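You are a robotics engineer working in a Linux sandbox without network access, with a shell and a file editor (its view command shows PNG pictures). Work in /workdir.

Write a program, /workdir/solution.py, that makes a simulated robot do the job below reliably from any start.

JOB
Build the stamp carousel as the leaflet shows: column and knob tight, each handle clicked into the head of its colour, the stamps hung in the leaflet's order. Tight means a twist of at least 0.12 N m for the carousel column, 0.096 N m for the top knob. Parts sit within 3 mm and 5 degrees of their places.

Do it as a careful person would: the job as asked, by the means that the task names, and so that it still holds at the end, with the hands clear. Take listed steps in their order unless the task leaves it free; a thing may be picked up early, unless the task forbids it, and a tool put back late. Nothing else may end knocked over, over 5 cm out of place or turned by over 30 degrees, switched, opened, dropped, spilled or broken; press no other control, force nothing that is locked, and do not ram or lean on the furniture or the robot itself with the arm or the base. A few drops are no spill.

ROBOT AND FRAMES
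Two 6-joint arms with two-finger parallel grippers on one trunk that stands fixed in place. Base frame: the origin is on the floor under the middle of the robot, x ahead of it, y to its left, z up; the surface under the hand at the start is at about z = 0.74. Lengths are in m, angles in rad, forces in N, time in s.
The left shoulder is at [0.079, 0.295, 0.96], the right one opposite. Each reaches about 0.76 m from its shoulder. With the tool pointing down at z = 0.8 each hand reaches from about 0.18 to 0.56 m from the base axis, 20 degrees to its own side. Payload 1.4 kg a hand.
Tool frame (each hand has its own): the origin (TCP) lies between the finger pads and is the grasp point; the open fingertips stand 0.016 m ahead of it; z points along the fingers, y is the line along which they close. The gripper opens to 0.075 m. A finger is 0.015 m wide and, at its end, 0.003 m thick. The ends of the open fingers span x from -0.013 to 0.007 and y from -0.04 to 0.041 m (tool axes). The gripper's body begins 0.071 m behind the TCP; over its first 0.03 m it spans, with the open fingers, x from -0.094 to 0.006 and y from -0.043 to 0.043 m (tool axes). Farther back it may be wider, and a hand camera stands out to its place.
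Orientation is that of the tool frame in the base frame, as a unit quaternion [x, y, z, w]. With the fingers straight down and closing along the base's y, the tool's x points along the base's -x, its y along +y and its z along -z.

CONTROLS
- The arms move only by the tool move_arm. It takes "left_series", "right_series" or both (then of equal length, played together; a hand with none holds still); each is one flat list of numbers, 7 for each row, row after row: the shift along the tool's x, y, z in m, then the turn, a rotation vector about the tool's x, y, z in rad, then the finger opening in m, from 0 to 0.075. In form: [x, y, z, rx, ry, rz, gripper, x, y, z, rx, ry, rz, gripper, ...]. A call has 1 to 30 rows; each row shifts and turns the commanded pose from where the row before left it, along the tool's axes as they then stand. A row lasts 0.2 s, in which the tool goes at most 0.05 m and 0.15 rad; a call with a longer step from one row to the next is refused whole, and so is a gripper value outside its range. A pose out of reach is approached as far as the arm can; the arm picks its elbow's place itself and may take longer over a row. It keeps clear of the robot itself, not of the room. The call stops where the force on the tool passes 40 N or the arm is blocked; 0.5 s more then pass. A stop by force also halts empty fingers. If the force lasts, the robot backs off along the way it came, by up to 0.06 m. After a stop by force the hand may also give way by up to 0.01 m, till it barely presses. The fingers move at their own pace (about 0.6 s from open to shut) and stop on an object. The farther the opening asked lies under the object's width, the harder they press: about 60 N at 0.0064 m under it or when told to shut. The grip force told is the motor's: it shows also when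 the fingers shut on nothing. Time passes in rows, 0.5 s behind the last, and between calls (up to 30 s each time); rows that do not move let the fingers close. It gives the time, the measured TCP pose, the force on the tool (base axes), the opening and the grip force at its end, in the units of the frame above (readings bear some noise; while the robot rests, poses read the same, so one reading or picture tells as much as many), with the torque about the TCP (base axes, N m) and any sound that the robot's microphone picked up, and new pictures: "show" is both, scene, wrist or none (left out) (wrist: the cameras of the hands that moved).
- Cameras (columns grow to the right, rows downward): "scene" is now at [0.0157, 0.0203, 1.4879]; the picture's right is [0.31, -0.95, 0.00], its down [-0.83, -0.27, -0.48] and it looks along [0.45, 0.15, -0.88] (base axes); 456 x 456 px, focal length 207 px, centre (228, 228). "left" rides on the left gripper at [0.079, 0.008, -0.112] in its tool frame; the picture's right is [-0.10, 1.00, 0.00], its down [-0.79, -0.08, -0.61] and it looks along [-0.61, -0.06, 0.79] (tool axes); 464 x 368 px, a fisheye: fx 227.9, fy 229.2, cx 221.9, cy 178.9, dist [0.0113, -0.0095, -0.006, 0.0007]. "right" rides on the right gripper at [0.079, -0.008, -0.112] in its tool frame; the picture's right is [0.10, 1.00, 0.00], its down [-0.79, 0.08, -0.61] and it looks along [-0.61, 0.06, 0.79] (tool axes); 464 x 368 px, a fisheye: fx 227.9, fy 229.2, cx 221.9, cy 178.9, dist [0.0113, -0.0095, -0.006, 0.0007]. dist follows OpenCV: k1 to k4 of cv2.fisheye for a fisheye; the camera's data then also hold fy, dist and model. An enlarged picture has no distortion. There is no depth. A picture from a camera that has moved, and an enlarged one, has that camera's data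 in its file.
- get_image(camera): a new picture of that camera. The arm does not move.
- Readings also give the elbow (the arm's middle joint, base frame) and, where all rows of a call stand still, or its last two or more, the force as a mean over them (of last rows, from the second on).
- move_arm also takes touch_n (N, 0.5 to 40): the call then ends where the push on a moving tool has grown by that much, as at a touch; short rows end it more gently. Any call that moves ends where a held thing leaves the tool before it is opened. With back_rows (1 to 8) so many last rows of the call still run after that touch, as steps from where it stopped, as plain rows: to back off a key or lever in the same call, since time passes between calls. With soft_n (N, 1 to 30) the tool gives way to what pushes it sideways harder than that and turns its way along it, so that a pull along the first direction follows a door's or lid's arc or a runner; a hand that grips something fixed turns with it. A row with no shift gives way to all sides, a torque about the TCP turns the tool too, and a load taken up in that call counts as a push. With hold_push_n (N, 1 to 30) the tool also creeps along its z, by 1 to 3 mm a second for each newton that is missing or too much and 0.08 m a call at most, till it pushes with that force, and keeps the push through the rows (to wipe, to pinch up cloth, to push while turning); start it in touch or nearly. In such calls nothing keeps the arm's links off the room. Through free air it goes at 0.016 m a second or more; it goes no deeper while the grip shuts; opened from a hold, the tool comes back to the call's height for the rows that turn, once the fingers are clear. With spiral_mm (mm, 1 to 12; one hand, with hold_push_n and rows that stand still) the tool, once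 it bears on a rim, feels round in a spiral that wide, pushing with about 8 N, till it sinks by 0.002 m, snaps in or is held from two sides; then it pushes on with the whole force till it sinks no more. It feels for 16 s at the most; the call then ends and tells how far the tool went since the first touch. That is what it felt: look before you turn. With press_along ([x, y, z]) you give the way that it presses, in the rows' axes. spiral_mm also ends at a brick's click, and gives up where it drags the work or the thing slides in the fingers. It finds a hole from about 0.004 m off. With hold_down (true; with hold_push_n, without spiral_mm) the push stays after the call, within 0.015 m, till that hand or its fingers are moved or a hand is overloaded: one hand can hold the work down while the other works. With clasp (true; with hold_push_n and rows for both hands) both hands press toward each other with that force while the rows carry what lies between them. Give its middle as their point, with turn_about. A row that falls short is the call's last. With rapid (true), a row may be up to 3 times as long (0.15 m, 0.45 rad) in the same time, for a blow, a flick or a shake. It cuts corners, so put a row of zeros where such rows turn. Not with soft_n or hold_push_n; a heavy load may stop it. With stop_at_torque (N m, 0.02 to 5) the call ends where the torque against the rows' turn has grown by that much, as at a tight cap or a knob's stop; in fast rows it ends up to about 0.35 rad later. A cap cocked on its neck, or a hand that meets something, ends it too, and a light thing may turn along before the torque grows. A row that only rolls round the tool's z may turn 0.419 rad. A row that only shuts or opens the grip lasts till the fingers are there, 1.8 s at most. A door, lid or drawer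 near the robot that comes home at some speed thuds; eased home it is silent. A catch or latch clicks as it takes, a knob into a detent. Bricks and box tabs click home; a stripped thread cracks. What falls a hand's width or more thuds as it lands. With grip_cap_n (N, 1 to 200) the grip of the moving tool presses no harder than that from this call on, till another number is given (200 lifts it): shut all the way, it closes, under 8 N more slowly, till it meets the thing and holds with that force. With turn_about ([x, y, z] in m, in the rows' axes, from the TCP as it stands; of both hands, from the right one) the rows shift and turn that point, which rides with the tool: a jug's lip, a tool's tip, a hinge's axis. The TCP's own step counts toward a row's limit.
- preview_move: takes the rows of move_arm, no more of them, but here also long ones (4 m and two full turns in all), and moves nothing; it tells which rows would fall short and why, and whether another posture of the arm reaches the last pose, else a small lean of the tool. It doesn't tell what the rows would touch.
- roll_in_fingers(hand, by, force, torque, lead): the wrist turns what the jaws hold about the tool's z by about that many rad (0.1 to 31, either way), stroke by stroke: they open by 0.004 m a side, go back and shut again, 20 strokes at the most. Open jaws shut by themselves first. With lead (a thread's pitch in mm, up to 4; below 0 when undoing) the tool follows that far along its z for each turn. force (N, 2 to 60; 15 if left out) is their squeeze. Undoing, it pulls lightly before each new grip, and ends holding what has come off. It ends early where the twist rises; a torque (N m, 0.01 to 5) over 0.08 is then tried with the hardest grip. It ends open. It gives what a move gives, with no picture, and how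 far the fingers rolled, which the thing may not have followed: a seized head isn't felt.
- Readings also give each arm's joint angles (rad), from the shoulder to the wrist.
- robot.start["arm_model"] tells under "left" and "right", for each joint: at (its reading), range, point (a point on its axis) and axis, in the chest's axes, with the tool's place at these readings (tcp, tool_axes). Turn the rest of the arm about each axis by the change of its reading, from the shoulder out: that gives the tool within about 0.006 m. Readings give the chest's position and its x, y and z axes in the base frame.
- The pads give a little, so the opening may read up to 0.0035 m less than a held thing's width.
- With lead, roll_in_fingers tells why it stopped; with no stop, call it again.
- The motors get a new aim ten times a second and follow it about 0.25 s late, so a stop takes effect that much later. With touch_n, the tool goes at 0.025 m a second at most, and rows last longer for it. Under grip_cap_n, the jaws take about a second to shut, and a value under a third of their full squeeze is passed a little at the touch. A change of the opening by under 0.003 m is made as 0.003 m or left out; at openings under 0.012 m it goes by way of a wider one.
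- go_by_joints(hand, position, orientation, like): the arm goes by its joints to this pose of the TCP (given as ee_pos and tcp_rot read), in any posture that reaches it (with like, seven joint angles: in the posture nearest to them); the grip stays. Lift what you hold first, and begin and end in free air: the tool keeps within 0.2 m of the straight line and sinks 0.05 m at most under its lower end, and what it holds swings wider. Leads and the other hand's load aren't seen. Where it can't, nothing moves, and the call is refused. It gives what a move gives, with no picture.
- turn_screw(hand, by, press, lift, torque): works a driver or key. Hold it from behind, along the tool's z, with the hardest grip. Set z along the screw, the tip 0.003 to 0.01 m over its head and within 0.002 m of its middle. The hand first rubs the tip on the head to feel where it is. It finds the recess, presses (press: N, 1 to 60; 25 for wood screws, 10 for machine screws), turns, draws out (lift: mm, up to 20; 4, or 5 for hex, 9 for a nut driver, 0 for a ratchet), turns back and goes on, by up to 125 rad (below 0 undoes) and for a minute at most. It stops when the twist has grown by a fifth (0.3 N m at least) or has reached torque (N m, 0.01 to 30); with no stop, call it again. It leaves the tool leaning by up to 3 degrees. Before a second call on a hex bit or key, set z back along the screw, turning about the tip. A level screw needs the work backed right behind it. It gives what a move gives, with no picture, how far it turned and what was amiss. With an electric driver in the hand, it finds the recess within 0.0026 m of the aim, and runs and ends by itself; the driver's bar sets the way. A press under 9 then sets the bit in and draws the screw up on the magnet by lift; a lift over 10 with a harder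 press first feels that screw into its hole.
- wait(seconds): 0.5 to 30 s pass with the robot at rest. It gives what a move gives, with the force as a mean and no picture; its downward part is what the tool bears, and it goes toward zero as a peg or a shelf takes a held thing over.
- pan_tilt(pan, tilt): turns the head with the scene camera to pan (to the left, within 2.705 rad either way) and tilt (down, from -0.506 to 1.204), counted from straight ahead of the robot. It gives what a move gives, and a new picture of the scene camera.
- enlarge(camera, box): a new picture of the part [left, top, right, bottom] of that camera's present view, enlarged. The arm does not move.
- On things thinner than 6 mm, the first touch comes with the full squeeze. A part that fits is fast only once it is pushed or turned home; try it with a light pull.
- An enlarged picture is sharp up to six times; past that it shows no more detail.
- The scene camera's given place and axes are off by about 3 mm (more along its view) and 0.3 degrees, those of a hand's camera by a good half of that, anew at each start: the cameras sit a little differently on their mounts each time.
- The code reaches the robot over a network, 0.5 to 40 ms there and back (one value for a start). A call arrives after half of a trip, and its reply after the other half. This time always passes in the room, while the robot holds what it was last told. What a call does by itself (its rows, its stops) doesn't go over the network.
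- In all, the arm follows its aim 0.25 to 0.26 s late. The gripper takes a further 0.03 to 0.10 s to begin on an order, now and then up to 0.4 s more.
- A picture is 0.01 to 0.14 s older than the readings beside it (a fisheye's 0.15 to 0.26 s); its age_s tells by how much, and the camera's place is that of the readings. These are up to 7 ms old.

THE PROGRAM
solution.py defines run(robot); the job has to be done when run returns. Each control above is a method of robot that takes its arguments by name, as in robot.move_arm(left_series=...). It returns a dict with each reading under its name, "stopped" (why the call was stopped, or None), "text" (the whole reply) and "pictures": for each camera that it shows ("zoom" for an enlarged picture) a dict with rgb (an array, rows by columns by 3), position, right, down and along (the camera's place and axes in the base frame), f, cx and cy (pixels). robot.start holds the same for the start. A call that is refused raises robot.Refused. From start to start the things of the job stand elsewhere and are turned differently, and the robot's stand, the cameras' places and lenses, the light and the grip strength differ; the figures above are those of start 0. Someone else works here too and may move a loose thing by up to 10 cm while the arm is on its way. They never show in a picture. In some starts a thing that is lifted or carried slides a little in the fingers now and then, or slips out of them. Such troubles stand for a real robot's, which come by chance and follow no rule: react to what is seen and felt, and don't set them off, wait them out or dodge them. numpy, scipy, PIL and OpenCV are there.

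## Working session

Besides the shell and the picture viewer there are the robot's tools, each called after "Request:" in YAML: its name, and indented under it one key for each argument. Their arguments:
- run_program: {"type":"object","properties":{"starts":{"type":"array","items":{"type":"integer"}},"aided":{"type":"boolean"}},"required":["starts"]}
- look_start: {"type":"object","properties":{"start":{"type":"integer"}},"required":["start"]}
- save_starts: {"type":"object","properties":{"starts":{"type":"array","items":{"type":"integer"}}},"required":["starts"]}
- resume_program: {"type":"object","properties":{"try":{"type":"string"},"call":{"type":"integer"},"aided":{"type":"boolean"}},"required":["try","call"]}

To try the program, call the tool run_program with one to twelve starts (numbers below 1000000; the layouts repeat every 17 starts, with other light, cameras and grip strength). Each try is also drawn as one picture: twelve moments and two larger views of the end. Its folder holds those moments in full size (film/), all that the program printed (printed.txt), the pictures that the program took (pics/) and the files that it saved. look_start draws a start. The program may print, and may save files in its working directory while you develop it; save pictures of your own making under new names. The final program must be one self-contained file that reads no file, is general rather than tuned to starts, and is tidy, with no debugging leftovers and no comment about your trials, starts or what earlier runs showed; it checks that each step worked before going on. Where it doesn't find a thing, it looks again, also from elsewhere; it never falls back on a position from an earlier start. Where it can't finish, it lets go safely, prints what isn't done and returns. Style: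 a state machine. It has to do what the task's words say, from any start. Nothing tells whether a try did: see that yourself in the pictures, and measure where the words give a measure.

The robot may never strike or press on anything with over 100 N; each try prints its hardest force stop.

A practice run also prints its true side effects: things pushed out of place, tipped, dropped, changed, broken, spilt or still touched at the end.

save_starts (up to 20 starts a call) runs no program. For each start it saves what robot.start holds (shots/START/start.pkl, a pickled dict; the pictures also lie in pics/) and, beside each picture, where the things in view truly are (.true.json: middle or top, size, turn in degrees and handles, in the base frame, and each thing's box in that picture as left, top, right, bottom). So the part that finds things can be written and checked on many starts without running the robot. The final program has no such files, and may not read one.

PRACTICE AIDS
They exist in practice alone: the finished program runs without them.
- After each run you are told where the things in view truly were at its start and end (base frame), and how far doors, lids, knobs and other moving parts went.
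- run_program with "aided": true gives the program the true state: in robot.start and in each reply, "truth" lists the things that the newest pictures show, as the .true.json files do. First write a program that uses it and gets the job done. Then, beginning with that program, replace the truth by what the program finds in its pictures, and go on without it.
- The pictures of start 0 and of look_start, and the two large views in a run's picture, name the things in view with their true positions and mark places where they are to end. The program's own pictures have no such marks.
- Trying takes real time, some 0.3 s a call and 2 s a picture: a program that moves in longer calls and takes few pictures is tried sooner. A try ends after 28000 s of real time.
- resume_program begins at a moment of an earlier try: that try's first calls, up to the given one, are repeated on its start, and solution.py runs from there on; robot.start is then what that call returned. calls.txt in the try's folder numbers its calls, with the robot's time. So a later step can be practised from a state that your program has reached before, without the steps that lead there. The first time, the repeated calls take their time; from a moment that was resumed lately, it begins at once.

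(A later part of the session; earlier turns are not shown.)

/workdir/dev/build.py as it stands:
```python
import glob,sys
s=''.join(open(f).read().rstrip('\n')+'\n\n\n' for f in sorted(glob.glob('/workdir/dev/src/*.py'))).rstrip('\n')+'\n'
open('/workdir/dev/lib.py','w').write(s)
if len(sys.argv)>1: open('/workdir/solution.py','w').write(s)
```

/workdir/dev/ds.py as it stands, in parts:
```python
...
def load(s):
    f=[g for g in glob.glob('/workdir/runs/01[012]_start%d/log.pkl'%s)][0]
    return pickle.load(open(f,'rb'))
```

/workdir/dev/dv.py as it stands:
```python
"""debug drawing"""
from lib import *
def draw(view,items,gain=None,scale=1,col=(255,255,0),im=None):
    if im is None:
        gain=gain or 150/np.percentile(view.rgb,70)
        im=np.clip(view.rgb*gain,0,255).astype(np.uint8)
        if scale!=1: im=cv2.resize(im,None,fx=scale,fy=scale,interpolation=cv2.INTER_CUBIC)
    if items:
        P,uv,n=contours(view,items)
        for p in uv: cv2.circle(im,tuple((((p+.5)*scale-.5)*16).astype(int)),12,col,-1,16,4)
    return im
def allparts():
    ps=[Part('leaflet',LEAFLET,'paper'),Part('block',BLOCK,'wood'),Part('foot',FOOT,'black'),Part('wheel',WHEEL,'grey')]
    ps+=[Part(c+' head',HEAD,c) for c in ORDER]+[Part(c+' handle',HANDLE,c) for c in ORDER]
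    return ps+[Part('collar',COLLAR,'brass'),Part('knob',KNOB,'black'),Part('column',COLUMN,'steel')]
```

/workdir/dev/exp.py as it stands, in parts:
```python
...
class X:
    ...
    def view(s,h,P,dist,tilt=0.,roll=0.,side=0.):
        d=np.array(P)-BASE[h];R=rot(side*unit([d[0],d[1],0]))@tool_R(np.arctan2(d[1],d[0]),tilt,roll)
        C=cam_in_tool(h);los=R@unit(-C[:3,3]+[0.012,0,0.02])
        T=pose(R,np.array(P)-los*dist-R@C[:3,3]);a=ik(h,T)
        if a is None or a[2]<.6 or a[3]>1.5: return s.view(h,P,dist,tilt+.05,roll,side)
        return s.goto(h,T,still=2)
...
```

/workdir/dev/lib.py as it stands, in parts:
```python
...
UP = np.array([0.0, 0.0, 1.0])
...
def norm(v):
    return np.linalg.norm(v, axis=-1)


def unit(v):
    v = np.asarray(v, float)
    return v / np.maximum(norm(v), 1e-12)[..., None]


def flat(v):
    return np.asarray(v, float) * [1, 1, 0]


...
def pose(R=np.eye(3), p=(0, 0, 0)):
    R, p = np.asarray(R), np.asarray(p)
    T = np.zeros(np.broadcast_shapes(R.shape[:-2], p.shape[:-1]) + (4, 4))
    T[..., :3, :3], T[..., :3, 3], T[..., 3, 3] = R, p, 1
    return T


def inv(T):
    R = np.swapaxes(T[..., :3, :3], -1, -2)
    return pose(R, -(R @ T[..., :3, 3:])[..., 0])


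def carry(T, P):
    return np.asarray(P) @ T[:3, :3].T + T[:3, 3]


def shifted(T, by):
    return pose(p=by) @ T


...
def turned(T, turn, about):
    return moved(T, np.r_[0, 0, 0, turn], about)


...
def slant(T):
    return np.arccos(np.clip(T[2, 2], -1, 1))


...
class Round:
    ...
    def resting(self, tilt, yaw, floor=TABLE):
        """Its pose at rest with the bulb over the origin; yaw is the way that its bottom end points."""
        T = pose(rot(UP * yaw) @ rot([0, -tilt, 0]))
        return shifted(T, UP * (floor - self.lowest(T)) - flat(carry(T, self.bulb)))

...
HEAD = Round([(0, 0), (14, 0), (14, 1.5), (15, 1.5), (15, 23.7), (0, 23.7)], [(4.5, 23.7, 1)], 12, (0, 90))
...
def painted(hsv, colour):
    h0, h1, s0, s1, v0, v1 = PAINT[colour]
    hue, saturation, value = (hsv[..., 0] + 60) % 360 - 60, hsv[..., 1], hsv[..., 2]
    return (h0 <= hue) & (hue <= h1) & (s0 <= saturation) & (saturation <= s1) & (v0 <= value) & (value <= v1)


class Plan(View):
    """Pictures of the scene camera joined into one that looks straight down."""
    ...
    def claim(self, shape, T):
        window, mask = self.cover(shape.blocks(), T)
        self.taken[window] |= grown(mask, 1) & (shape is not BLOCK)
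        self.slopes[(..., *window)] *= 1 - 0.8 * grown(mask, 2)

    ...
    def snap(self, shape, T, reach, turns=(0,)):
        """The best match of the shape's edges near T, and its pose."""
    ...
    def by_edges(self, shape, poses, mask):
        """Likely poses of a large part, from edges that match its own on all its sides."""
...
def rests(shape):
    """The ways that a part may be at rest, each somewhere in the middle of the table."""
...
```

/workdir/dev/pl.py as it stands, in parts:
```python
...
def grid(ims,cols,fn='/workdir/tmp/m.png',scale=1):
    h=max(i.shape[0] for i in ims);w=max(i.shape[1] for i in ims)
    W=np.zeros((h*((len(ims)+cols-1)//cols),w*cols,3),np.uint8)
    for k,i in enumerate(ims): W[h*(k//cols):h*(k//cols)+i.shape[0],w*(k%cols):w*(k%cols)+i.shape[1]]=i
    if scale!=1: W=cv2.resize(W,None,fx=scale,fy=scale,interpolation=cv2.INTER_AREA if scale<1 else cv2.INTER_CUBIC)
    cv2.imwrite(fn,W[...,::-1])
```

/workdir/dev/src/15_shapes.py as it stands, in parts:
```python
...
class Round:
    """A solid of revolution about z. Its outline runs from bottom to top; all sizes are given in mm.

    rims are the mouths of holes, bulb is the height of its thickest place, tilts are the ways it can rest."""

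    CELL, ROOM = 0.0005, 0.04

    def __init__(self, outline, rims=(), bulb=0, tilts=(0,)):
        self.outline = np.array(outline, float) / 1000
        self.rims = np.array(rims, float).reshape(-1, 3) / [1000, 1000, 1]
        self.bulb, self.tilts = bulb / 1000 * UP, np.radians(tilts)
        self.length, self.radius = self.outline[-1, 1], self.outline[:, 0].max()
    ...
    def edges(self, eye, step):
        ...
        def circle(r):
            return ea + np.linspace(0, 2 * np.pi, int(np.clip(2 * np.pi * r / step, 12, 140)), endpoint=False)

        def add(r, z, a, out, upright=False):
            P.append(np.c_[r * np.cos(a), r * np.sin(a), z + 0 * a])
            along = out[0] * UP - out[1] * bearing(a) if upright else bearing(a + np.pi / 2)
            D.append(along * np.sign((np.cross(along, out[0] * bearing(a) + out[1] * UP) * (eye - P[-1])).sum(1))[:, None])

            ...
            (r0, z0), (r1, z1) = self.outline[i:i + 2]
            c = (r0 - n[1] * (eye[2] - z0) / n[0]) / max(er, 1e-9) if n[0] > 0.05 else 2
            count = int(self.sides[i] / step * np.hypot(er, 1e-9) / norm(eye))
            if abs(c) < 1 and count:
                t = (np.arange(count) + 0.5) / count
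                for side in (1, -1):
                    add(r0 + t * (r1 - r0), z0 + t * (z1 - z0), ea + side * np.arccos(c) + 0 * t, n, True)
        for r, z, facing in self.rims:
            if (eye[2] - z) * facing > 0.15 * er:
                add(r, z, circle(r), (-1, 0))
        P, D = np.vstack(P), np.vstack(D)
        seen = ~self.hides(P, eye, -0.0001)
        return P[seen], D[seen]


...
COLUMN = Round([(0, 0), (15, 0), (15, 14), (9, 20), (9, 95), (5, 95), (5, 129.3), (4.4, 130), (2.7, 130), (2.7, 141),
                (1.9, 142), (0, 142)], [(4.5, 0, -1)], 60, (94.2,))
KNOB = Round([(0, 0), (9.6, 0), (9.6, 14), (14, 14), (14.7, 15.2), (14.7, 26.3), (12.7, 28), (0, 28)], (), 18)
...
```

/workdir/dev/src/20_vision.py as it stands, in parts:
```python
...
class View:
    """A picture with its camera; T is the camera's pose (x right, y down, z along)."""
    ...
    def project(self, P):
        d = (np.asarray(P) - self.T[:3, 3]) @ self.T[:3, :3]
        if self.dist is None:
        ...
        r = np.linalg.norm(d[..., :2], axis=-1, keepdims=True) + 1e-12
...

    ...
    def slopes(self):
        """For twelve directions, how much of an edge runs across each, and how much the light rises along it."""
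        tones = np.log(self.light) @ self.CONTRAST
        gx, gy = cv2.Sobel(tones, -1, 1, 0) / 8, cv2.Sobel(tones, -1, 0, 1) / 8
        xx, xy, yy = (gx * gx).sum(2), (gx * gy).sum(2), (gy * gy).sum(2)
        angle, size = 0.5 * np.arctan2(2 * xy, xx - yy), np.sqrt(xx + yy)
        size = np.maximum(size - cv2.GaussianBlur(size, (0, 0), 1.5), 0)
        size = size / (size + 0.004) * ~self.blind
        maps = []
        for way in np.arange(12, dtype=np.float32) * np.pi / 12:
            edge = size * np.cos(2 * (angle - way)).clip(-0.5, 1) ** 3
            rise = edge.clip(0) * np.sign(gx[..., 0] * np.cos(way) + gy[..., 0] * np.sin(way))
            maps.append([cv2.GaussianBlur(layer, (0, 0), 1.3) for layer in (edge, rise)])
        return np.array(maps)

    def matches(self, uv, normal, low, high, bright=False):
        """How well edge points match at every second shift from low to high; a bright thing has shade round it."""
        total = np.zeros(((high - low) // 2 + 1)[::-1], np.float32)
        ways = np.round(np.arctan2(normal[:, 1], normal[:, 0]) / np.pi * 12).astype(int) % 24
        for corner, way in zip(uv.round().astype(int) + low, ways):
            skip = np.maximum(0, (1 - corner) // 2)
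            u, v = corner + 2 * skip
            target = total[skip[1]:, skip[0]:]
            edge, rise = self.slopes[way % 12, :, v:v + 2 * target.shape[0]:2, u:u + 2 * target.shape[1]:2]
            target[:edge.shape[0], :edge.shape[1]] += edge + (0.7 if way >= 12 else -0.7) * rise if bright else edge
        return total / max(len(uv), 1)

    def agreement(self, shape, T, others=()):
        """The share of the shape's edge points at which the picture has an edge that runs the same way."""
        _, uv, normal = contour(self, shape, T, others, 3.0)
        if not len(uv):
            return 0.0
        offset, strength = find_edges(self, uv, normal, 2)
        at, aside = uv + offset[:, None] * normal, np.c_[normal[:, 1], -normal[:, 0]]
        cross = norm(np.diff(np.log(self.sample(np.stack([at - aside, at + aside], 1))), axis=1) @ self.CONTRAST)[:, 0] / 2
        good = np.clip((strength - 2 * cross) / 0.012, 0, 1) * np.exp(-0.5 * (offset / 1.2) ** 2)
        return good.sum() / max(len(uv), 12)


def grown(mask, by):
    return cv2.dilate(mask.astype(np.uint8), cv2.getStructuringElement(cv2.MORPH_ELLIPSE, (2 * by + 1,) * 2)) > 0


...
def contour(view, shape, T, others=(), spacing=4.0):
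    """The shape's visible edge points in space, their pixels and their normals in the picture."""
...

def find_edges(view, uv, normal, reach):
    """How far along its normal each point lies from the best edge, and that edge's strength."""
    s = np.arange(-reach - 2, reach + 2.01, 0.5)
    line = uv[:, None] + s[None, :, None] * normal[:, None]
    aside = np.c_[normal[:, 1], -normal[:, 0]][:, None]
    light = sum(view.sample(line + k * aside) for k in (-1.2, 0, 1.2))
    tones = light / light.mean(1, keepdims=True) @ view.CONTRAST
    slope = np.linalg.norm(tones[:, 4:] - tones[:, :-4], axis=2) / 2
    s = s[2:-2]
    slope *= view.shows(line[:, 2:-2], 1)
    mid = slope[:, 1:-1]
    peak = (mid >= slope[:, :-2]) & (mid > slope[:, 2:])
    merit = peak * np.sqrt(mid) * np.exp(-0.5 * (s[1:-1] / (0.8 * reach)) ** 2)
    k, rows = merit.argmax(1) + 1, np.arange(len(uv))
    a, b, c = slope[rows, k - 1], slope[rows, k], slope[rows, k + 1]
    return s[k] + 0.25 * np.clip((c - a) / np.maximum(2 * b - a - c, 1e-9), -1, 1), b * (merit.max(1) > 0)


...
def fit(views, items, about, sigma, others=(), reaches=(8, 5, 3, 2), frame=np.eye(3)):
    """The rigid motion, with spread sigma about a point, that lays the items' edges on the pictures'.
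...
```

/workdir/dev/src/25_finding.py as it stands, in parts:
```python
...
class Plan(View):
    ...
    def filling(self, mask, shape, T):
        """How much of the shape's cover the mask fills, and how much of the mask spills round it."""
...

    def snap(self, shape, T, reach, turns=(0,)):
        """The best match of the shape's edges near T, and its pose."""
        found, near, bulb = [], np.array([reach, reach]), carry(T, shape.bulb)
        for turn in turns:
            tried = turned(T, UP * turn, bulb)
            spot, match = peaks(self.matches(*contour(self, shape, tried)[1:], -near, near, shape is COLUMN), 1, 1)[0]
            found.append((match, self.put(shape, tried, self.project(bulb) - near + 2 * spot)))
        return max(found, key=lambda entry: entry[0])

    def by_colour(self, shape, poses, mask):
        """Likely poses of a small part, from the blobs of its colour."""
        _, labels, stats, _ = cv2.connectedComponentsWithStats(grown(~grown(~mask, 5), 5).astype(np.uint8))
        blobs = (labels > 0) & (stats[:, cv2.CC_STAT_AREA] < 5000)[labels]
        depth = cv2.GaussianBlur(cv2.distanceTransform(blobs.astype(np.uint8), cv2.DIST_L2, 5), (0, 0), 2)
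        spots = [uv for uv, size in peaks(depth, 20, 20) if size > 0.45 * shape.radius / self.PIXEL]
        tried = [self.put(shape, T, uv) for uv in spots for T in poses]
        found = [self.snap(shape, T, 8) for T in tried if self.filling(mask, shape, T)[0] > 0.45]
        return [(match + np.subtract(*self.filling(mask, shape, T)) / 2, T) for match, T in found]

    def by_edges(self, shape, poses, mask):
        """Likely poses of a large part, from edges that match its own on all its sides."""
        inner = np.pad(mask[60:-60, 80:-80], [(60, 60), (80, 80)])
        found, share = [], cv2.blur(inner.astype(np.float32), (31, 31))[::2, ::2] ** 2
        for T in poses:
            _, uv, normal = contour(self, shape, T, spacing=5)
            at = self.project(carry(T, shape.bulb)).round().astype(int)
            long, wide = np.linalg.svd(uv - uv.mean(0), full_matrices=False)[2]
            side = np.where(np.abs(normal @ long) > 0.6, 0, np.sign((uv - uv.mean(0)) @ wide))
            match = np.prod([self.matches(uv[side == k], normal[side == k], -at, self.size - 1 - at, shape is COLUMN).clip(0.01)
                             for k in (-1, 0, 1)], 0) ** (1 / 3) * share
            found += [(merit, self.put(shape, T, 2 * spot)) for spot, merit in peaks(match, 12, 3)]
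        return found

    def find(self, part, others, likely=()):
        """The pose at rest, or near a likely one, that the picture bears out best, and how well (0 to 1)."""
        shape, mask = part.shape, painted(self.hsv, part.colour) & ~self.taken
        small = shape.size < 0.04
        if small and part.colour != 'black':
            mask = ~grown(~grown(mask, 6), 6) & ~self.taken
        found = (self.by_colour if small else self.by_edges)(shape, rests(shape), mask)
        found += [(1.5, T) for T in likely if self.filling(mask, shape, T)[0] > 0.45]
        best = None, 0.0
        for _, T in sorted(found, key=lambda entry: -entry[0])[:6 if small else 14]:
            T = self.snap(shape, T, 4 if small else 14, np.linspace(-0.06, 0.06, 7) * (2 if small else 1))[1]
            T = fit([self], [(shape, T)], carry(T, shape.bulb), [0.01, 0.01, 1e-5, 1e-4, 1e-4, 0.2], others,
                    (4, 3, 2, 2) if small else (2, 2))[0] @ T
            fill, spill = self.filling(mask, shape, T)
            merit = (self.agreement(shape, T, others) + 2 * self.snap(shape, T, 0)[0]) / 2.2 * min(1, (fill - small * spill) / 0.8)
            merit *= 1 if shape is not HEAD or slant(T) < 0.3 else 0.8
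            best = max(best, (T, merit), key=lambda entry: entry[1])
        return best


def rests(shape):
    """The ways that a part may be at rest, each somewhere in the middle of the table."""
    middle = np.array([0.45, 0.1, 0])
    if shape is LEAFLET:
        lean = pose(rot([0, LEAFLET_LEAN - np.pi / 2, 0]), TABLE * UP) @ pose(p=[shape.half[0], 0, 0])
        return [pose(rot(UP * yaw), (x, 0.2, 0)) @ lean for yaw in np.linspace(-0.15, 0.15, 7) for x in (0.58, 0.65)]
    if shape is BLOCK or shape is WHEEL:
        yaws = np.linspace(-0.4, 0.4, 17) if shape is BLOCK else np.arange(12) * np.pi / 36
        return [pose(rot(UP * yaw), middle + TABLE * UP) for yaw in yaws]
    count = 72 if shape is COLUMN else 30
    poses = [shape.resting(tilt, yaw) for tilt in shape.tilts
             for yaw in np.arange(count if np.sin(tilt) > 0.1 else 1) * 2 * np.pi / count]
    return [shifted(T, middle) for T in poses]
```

View /workdir/tmp/m.png

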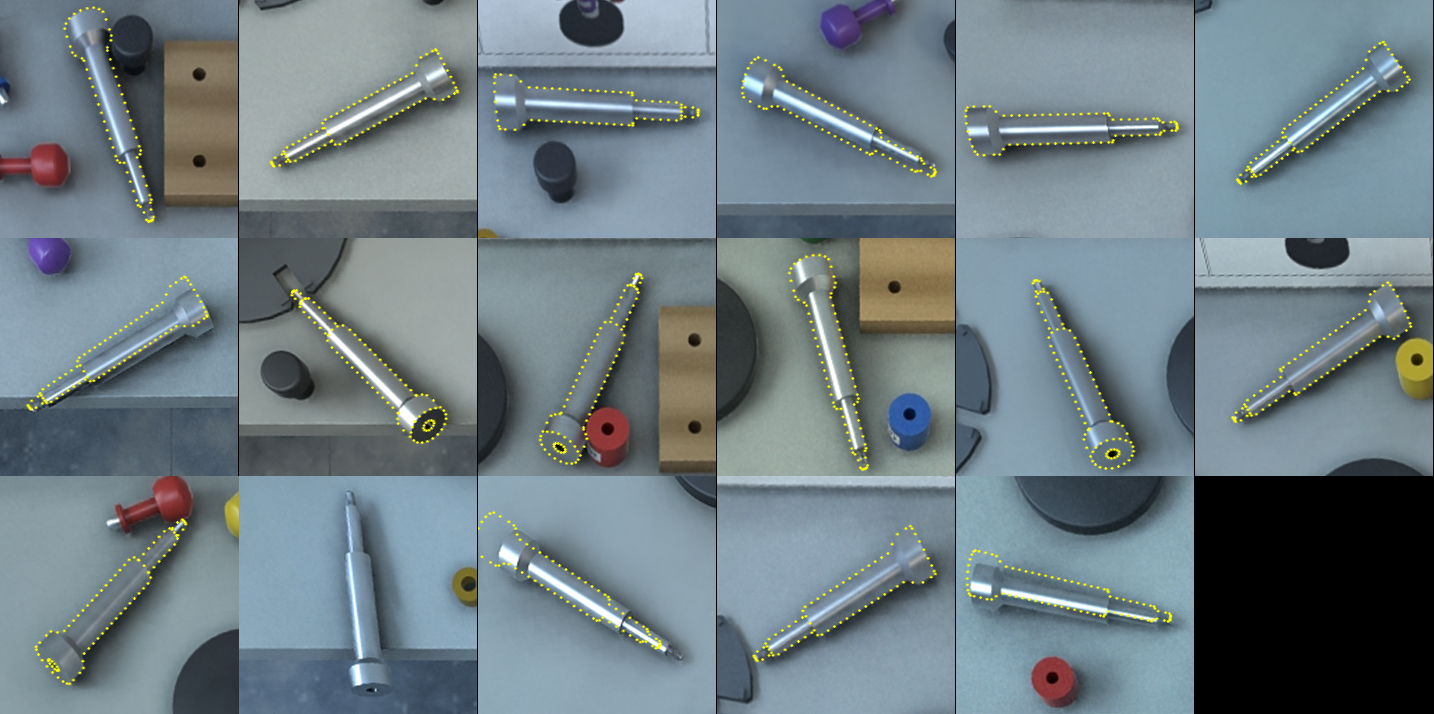

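```bash
cd /workdir/dev; python3 - <<'E'
s=open('src/15_shapes.py').read()
s=s.replace("            if (eye[2] - z) * facing > 0.15 * er:\n","            if not facing or (eye[2] - z) * facing > 0.15 * er:\n")
s=s.replace("[(4.5, 0, -1)], 60","[(4.5, 0, -1), (15, 14, 0), (9, 20, 0), (9, 95, 0)], 60")
s=s.replace("add(r, z, circle(r), (-1, 0))","add(r, z, circle(r), (-1, 0) if facing else (0, 1))")
s=s.replace("rims are the mouths of holes, bulb","rims are the mouths of holes (facing up or down) and steps, bulb")
open('src/15_shapes.py','w').write(s)
E
python3 build.py; cat > t3.py <<'E'
from dv import *; from ds import *; from pl import *
import sys
ims=[];res=[]
for s in map(int,sys.argv[1:]):
    L=load(s); P=Plan([View(p) for p in L if p['tag'] in('wide','map','leaflet')]); M=dict(pickle.load(open('/workdir/tmp/map_%d.pkl'%s,'rb')))
    ps=allparts()
    for p in ps[:-1]: p.T=M[p.name];P.claim(*p.item)
    c=np.array([t['centre'] for t in L[0]['truth'] if 'column' in t['name']][0])
    mask=painted(P.hsv,'steel')&~P.taken
    f=sorted(P.by_edges(COLUMN,rests(COLUMN),mask),key=lambda e:-e[0])[:14]
    g=[P.snap(COLUMN,T,14,np.linspace(-.06,.06,7)) for m,T in f]
    print('%2d'%s,' '.join('%.0f/%.0f%s'%(100*m,100*m2,'*' if norm(carry(T2,COLUMN.middle)-c)<.02 else '') for (m,T),(m2,T2) in zip(f,g)))
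    T=max(g,key=lambda e:e[0])[1]
    u,v=P.project(c).astype(int)
    im=draw(P,[(COLUMN,T)],scale=1.4)
    ims.append(im[int((v-85)*1.4):int((v+85)*1.4),int((u-85)*1.4):int((u+85)*1.4)])
grid(ims,6)
E
OMP_NUM_THREADS=1 python3 t3.py $(seq 0 16)
```

```text
 0 21/39* 18/18 16/18 16/25 16/15 15/22 15/24 15/23 15/15 14/35* 14/38* 14/19 14/20 13/22
 1 19/23 19/24 18/21 18/27 17/29* 17/22 17/26 16/25* 16/19 16/21 16/16 16/15 16/24 16/21
 2 23/36* 23/33* 22/27 20/29 20/32* 19/27 19/34* 19/28 18/21 17/28 17/19* 16/15 16/15 16/23
 3 23/29* 21/23 21/29* 20/24 19/25 19/28* 18/21* 17/28 17/22 17/26 17/18 17/29* 17/20 17/24
 4 16/25* 16/22 16/25 15/24* 15/20 15/16 15/17 14/21* 14/17 13/21* 13/22* 13/20 13/13* 13/18*
 5 19/27 18/13 17/25 17/28* 17/13 17/12 17/19 16/22 16/26 16/27 16/14 16/27 15/24 15/20
 6 16/21 16/25* 15/17 15/26* 14/17 14/16 14/29* 14/29* 14/14 13/19 13/16 13/18 13/13 13/23
 7 27/35* 24/38* 21/22 19/22 18/33* 18/22 17/25* 17/25* 17/23* 17/22 17/22 16/25 15/22 15/24*
 8 22/19 22/33* 17/19 16/22 16/21 16/17 16/22 16/28 16/15 16/23 16/17 16/34* 15/22 15/16
 9 22/38* 18/35* 16/23 15/22* 14/18 14/20 14/35* 14/17 14/24 14/18 13/15* 13/20 13/15* 13/20
10 22/38* 20/37* 15/21 14/21* 14/20* 14/16 14/20* 13/15 13/16 13/19 13/17* 13/22 13/19* 13/29*
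11 22/31* 20/31* 16/18 16/26* 16/16 16/23 16/20* 15/24 15/17 15/28 15/22 14/30 14/23 14/19
12 26/34* 17/22 17/29* 15/15 15/21 15/28 15/15 15/14 14/20 14/32* 14/17 14/19 14/19 14/24
13 24/41* 21/21 19/41* 18/28 18/30 18/19 17/22 17/22 17/24 16/27 16/23 16/21 16/18 16/25*
14 30/32* 22/19 21/32* 21/28* 20/22 20/19 19/22 19/17 18/25 17/19 17/17 17/25 17/13 17/24
15 24/33* 19/21 19/31* 17/25* 17/23* 16/31* 16/19 16/25* 16/20 16/17 15/19 15/24 14/20 14/19
16 18/25* 16/19 15/20* 15/25* 15/20 15/19 15/19 15/18* 14/18 14/21 14/21 14/18 14/22 14/21
```

View /workdir/tmp/m.png

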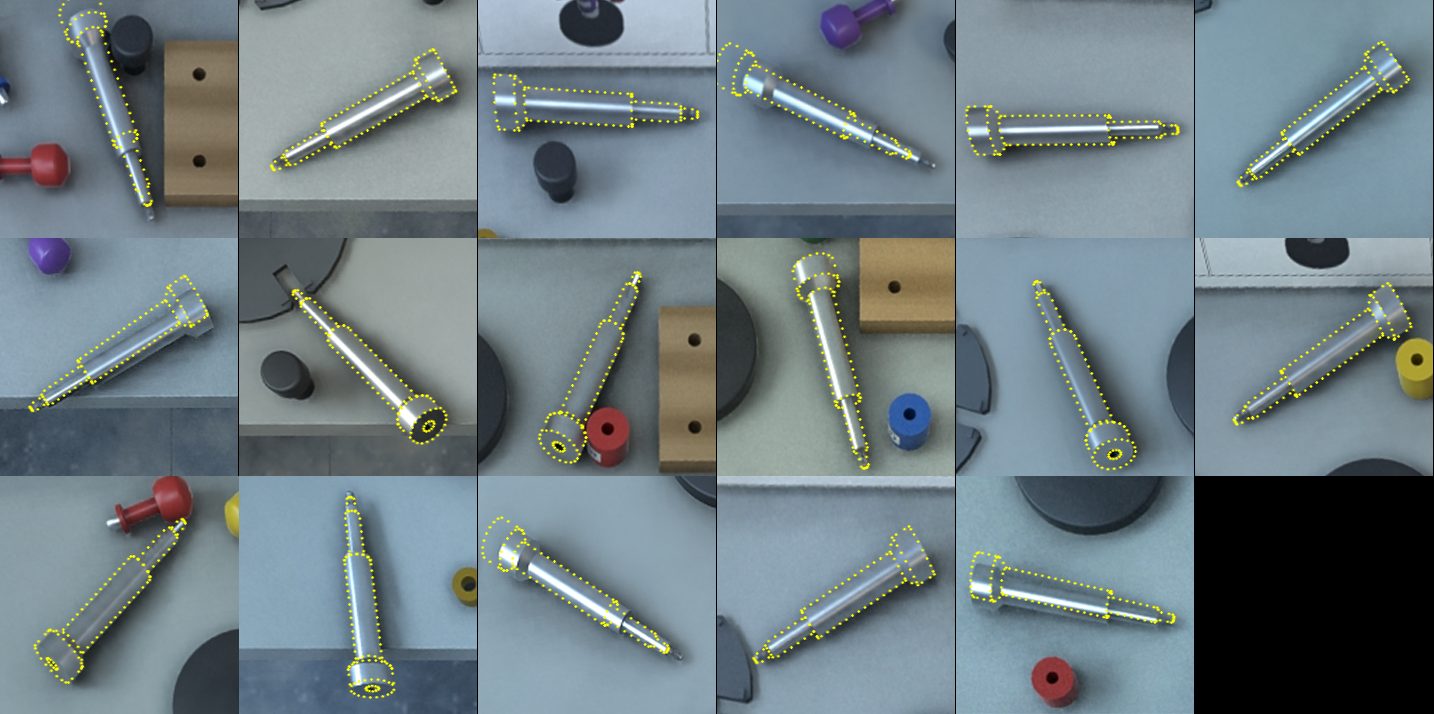

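```bash
cd /workdir/dev; cat > colb.py <<'E'
from dv import *; from ds import *
import itertools
np.set_printoptions(precision=1,suppress=True,linewidth=200)
TN={'foot':'carousel foot','wheel':'stamp wheel','collar':'brass collar','knob':'top knob','head':'stamp head'}
def align(L,M):
    A=[];B=[]
    for p in allparts():
        n=TN.get(p.name.split()[-1])
        if n:
            c=carry(M[p.name],p.shape.middle);t=min((t for t in L[0]['truth'] if t['name']==n),key=lambda t:norm(c-t['centre']));A.append(t['centre'][:2]+[1]);B.append(c[:2])
    return np.linalg.lstsq(np.array(A),np.array(B),rcond=None)[0]
if __name__=='__main__':
  D=[]
  for s in range(17):
    L=load(s); P=Plan([View(p) for p in L if p['tag'] in('wide','map','leaflet')]); M=dict(pickle.load(open('/workdir/tmp/map_%d.pkl'%s,'rb')))
    t=[t for t in L[0]['truth'] if 'column' in t['name']][0];c=np.r_[t['centre'][:2],1]@align(L,M)
    T=COLUMN.resting(np.radians(94.2),0);best=None
    # truth yaw of a lying round thing is not its axis: take the axis from the pictures
    u,v=P.project([*c,.751]).astype(int);W=np.s_[v-110:v+110,u-110:u+110]
    cand=[]
    for yaw in np.radians(np.arange(0,360,1.5)):
        T=COLUMN.resting(np.radians(94.2),yaw);T=shifted(T,flat(np.r_[c,0]-carry(T,COLUMN.middle)));Q,uv,n=contour(P,COLUMN,T,spacing=3)
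        cand.append((yaw,uv-[u-110,v-110],n,carry(inv(T),Q)))
    D.append((np.log(P.light[W])@P.CONTRAST,cand))
  pickle.dump(D,open('/workdir/tmp/colb.pkl','wb'))
E
OMP_NUM_THREADS=1 python3 colb.py; cat > colb2.py <<'E'
from dv import *
import pickle,itertools
np.set_printoptions(precision=0,suppress=True,linewidth=200)
D=pickle.load(open('/workdir/tmp/colb.pkl','rb'))
def maps(t,k,sub,bl):
    gx,gy=cv2.Sobel(t,-1,1,0)/8,cv2.Sobel(t,-1,0,1)/8
    xx,xy,yy=(gx*gx).sum(2),(gx*gy).sum(2),(gy*gy).sum(2)
    a,s=.5*np.arctan2(2*xy,xx-yy),np.sqrt(xx+yy);s=np.maximum(s-sub*cv2.GaussianBlur(s,(0,0),1.5),0);s=s/(s+k);m=[]
    for w in np.arange(12,dtype=np.float32)*np.pi/12:
        e=s*np.cos(2*(a-w)).clip(-.5,1)**3;r=e.clip(0)*np.sign(gx[...,0]*np.cos(w)+gy[...,0]*np.sin(w));m.append([cv2.GaussianBlur(x,(0,0),bl) for x in(e,r)])
    return np.array(m)
def parts(m,c):
    yaw,uv,n,Q=c;way=np.round(np.arctan2(n[:,1],n[:,0])/np.pi*12).astype(int)%24;ax=unit(uv[Q[:,2].argmax()]-uv[Q[:,2]<.003].mean(0))
    cross=np.abs(n@ax)>.5;out=np.zeros((3,33,33))
    for (u,v),w,x in zip(uv.round().astype(int),way,cross):
        e,r=m[w%12,:,v-16:v+17,u-16:u+17]
        if x: out[2]+=e/cross.sum()
        else: out[0]+=e/(~cross).sum();out[1]+=r*(1 if w>=12 else -1)/(~cross).sum()
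    return out
Y=[]
for t,cand in D:
    m=maps(t,.008,1,1.3);Y.append(max(range(240),key=lambda i:parts(m,cand[i])[[0,2],14:19,14:19].sum(0).max()))
print(Y)
for k,sub,bl in itertools.product((.004,.012,.03),(.7,1),(1.0,1.5)):
    R=[np.array([parts(maps(t,k,sub,bl),cand[(y+d)%240]) for d in (-4,-2,-1,0,1,2,4,118,120,122)]) for (t,cand),y in zip(D,Y)]
    for pol,cw in itertools.product((0,.35,.7),(.5,1,2)):
        E=[];G=[]
        for r in R:
            sc=r[:,0]+pol*r[:,1]+cw*r[:,2];i,v,u=np.unravel_index(sc.argmax(),sc.shape);E.append(99 if i>6 else np.hypot(u-16,v-16))
            far=np.hypot(*np.mgrid[-16:17,-16:17])>4;G.append(sc[2:5][:,~far].max()/max(sc[:7][:,far].max(),sc[7:].max()))
        if np.max(E)<4 or (pol,cw)==(0,1): print(k,sub,bl,pol,cw,'maxerr %.1f'%np.max(E),'bad',(np.array(E)>4).sum(),'margin min %.2f mean %.2f'%(min(G),np.mean(G)))
E
OMP_NUM_THREADS=1 python3 colb2.py
```

```text
[13, 198, 60, 42, 62, 204, 198, 150, 104, 12, 136, 201, 94, 125, 40, 200, 52]
0.004 0.7 1.0 0 1 maxerr 8.1 bad 7 margin min 0.77 mean 1.02
0.004 0.7 1.5 0 1 maxerr 13.6 bad 10 margin min 0.80 mean 0.97
0.004 1 1.0 0 1 maxerr 7.2 bad 3 margin min 0.74 mean 1.14
0.004 1 1.0 0.35 2 maxerr 3.6 bad 0 margin min 1.00 mean 1.31
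0.004 1 1.5 0 1 maxerr 8.1 bad 5 margin min 0.74 mean 1.07
0.004 1 1.5 0.35 2 maxerr 3.6 bad 0 margin min 1.00 mean 1.23
0.012 0.7 1.0 0 1 maxerr 8.1 bad 7 margin min 0.73 mean 1.03
0.012 0.7 1.5 0 1 maxerr 13.6 bad 10 margin min 0.77 mean 0.97
0.012 1 1.0 0 1 maxerr 7.2 bad 2 margin min 0.80 mean 1.19
0.012 1 1.5 0 1 maxerr 7.2 bad 3 margin min 0.80 mean 1.11
0.03 0.7 1.0 0 1 maxerr 8.1 bad 7 margin min 0.69 mean 1.04
0.03 0.7 1.5 0 1 maxerr 8.1 bad 9 margin min 0.74 mean 0.98
0.03 1 1.0 0 1 maxerr 7.2 bad 3 margin min 0.85 mean 1.21
0.03 1 1.5 0 1 maxerr 7.2 bad 3 margin min 0.85 mean 1.14
```

```bash
cd /workdir/dev; python3 - <<'E'
s=open('src/20_vision.py').read()
i=s.index('    def matches');j=s.index('    def agreement')
s=s[:i]+'''    def matches(self, uv, normal, low, high):
        """How well edge points match at every second shift from low to high."""
        total = np.zeros(((high - low) // 2 + 1)[::-1], np.float32)
        for corner, way in zip(uv.round().astype(int) + low, ways(normal) % 12):
            skip = np.maximum(0, (1 - corner) // 2)
            u, v = corner + 2 * skip
            target = total[skip[1]:, skip[0]:]
            edge = self.slopes[way, 0, v:v + 2 * target.shape[0]:2, u:u + 2 * target.shape[1]:2]
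            target[:edge.shape[0], :edge.shape[1]] += edge
        return total / max(len(uv), 1)

    def match(self, shape, T, shifts, others=()):
        """How well the shape's edges match at each shift in space.

        The shiny column is known best by its steps and by the shade along its sides."""
        P, uv, normal = contour(self, shape, T, others, 3.0)
        u, v = np.clip(self.project(P + shifts[:, None]).round().astype(int), 0, self.size - 1).transpose(2, 0, 1)
        way = ways(normal)
        edge = self.slopes[way % 12, 0, v, u]
        if shape is not COLUMN:
            return edge.sum(1) / max(len(P), 20)
        step = np.abs(normal @ unit(np.subtract(*self.project(carry(T, [0.1 * UP, 0 * UP]))))) > 0.5
        side = edge + np.where(way < 12, -0.35, 0.35) * self.slopes[way % 12, 1, v, u]
        return (2 * edge[:, step].sum(1) / max(step.sum(), 20) + side[:, ~step].sum(1) / max((~step).sum(), 20)) / 3

'''+s[j:]
s=s.replace("cv2.GaussianBlur(layer, (0, 0), 1.3)","cv2.GaussianBlur(layer, (0, 0), 1.1)").replace("size / (size + 0.004)","size / (size + 0.006)")
s=s.replace('''def grown(''','''def ways(normal):
    return np.round(np.arctan2(normal[:, 1], normal[:, 0]) / np.pi * 12).astype(int) % 24


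def grown(''')
s=s.replace('''def find_edges(''','''def search(views, shape, T, reach, turns=(0,), others=(), step=0.0012):
    """The best match of the shape's edges among level shifts and turns of T, and its pose."""
    span = np.arange(-int(reach / step), int(reach / step) + 1) * step
    shifts = np.stack(np.meshgrid(span, span, [0]), -1).reshape(-1, 3)
    found = []
    for turn in turns if np.sin(slant(T)) > 0.1 or type(shape) is not Round else (0,):
        tried = turned(T, UP * turn, carry(T, shape.bulb))
        match = np.mean([view.match(shape, tried, shifts, others) for view in views], 0)
        found.append((match.max(), shifted(tried, shifts[match.argmax()])))
    return max(found, key=lambda entry: entry[0])


def find_edges(''')
open('src/20_vision.py','w').write(s)
s=open('src/25_finding.py').read()
i=s.index('    def snap');j=s.index('    def by_colour')
s=s[:i]+s[j:]
s=s.replace("self.snap(shape, T, 8) for","search([self], shape, T, 0.008, step=0.002) for")
s=s.replace("self.size - 1 - at, shape is COLUMN).clip","self.size - 1 - at).clip")
i=s.index('    def find(');j=s.index('def rests')
s=s[:i]+'''    def find(self, part, others, likely=()):
        """The pose at rest, or near a likely one, that the picture bears out best, and how well (0 to 1)."""
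        shape, mask = part.shape, painted(self.hsv, part.colour) & ~self.taken
        small = shape.size < 0.04
        if small and part.colour != 'black':
            mask = ~grown(~grown(mask, 6), 6) & ~self.taken
        found = (self.by_colour if small else self.by_edges)(shape, rests(shape), mask)
        found += [(1.5, T) for T in likely if self.filling(mask, shape, T)[0] > 0.45]
        best = None, 0.0
        for _, T in sorted(found, key=lambda entry: -entry[0])[:24 if shape is COLUMN else 6]:
            match, T = search([self], shape, T, 0.004 if small else 0.013, np.linspace(-0.06, 0.06, 7) * (1 + small))
            if shape is not COLUMN:
                sigma = [0.01, 0.01, 1e-5, 1e-4, 1e-4, 0.2]
                T = fit([self], [(shape, T)], carry(T, shape.bulb), sigma, others, (3, 2, 2))[0] @ T
                match = (self.agreement(shape, T, others) + 2 * match) / 4
            fill, spill = self.filling(mask, shape, T)
            merit = 2 * match * min(1, (fill - small * spill) / 0.8) * (0.8 if shape is HEAD and slant(T) > 0.3 else 1)
            best = max(best, (T, merit), key=lambda entry: entry[1])
        return best


'''+s[j:]
open('src/25_finding.py','w').write(s)
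E
python3 build.py; cat > t3.py <<'E'
from dv import *; from ds import *; from pl import *
import sys
ims=[];res=[]
for s in map(int,sys.argv[1:]):
    L=load(s); P=Plan([View(p) for p in L if p['tag'] in('wide','map','leaflet')]); M=dict(pickle.load(open('/workdir/tmp/map_%d.pkl'%s,'rb')))
    ps=allparts()
    for p in ps[:-1]: p.T=M[p.name];P.claim(*p.item)
    c=np.array([t['centre'] for t in L[0]['truth'] if 'column' in t['name']][0])
    mask=painted(P.hsv,'steel')&~P.taken
    f=sorted(P.by_edges(COLUMN,rests(COLUMN),mask),key=lambda e:-e[0])[:24]
    g=[search([P],COLUMN,T,.013,np.linspace(-.06,.06,7)) for m,T in f]
    ok=[norm(carry(T2,COLUMN.middle)-c)<.02 for m,T2 in g]
    bad=max([e for e,o in zip(g,ok) if not o],key=lambda e:e[0])
    print('%2d'%s,'first',ok.index(True),'n',sum(ok),'true %.2f false %.2f'%(max(e[0] for e,o in zip(g,ok) if o),bad[0]),np.round(carry(bad[1],COLUMN.middle)-c,2),np.round(carry(bad[1],COLUMN.middle),2))
    T=max(g,key=lambda e:e[0])[1]
    u,v=P.project(c).astype(int)
    im=draw(P,[(COLUMN,T)],scale=1.2)
    ims.append(im[int((v-85)*1.2):int((v+85)*1.2),int((u-85)*1.2):int((u+85)*1.2)])
grid(ims,6)
E
OMP_NUM_THREADS=1 python3 t3.py $(seq 0 16)
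```

```text
 0 first 1 n 6 true 0.22 false 0.14 [-0.21 -0.28 -0.  ] [ 0.29 -0.22  0.75]
 1 first 0 n 5 true 0.22 false 0.16 [ 0.17  0.25 -0.  ] [0.53 0.49 0.75]
 2 first 0 n 6 true 0.27 false 0.17 [-0.1   0.42 -0.  ] [0.53 0.53 0.75]
 3 first 0 n 8 true 0.18 false 0.15 [-0.13 -0.3  -0.  ] [ 0.22 -0.1   0.75]
 4 first 0 n 9 true 0.24 false 0.14 [ 0.16  0.27 -0.  ] [0.62 0.55 0.75]
 5 first 9 n 1 true 0.18 false 0.16 [ 0.34  0.25 -0.  ] [0.68 0.49 0.75]
 6 first 0 n 5 true 0.17 false 0.12 [-0.09  0.25 -0.  ] [0.23 0.37 0.75]
 7 first 0 n 11 true 0.32 false 0.13 [-0.08 -0.48 -0.  ] [ 0.26 -0.12  0.75]
 8 first 0 n 4 true 0.26 false 0.17 [ 0.29  0.52 -0.  ] [0.81 0.55 0.75]
 9 first 0 n 9 true 0.24 false 0.14 [-0.12 -0.26 -0.  ] [ 0.34 -0.22  0.75]
10 first 0 n 11 true 0.29 false 0.13 [-0.25 -0.43 -0.  ] [ 0.22 -0.12  0.75]
11 first 0 n 6 true 0.24 false 0.17 [ 0.07  0.39 -0.  ] [0.57 0.57 0.75]
12 first 0 n 6 true 0.31 false 0.16 [ 0.17  0.35 -0.  ] [0.68 0.55 0.75]
13 first 0 n 6 true 0.29 false 0.17 [-0.03 -0.07  0.  ] [0.31 0.16 0.75]
14 first 0 n 4 true 0.24 false 0.15 [ 0.07  0.36 -0.  ] [0.47 0.54 0.75]
15 first 0 n 10 true 0.23 false 0.15 [-0.01  0.02 -0.  ] [0.56 0.3  0.75]
16 first 0 n 10 true 0.18 false 0.14 [ 0.31  0.4  -0.  ] [0.63 0.54 0.75]
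```

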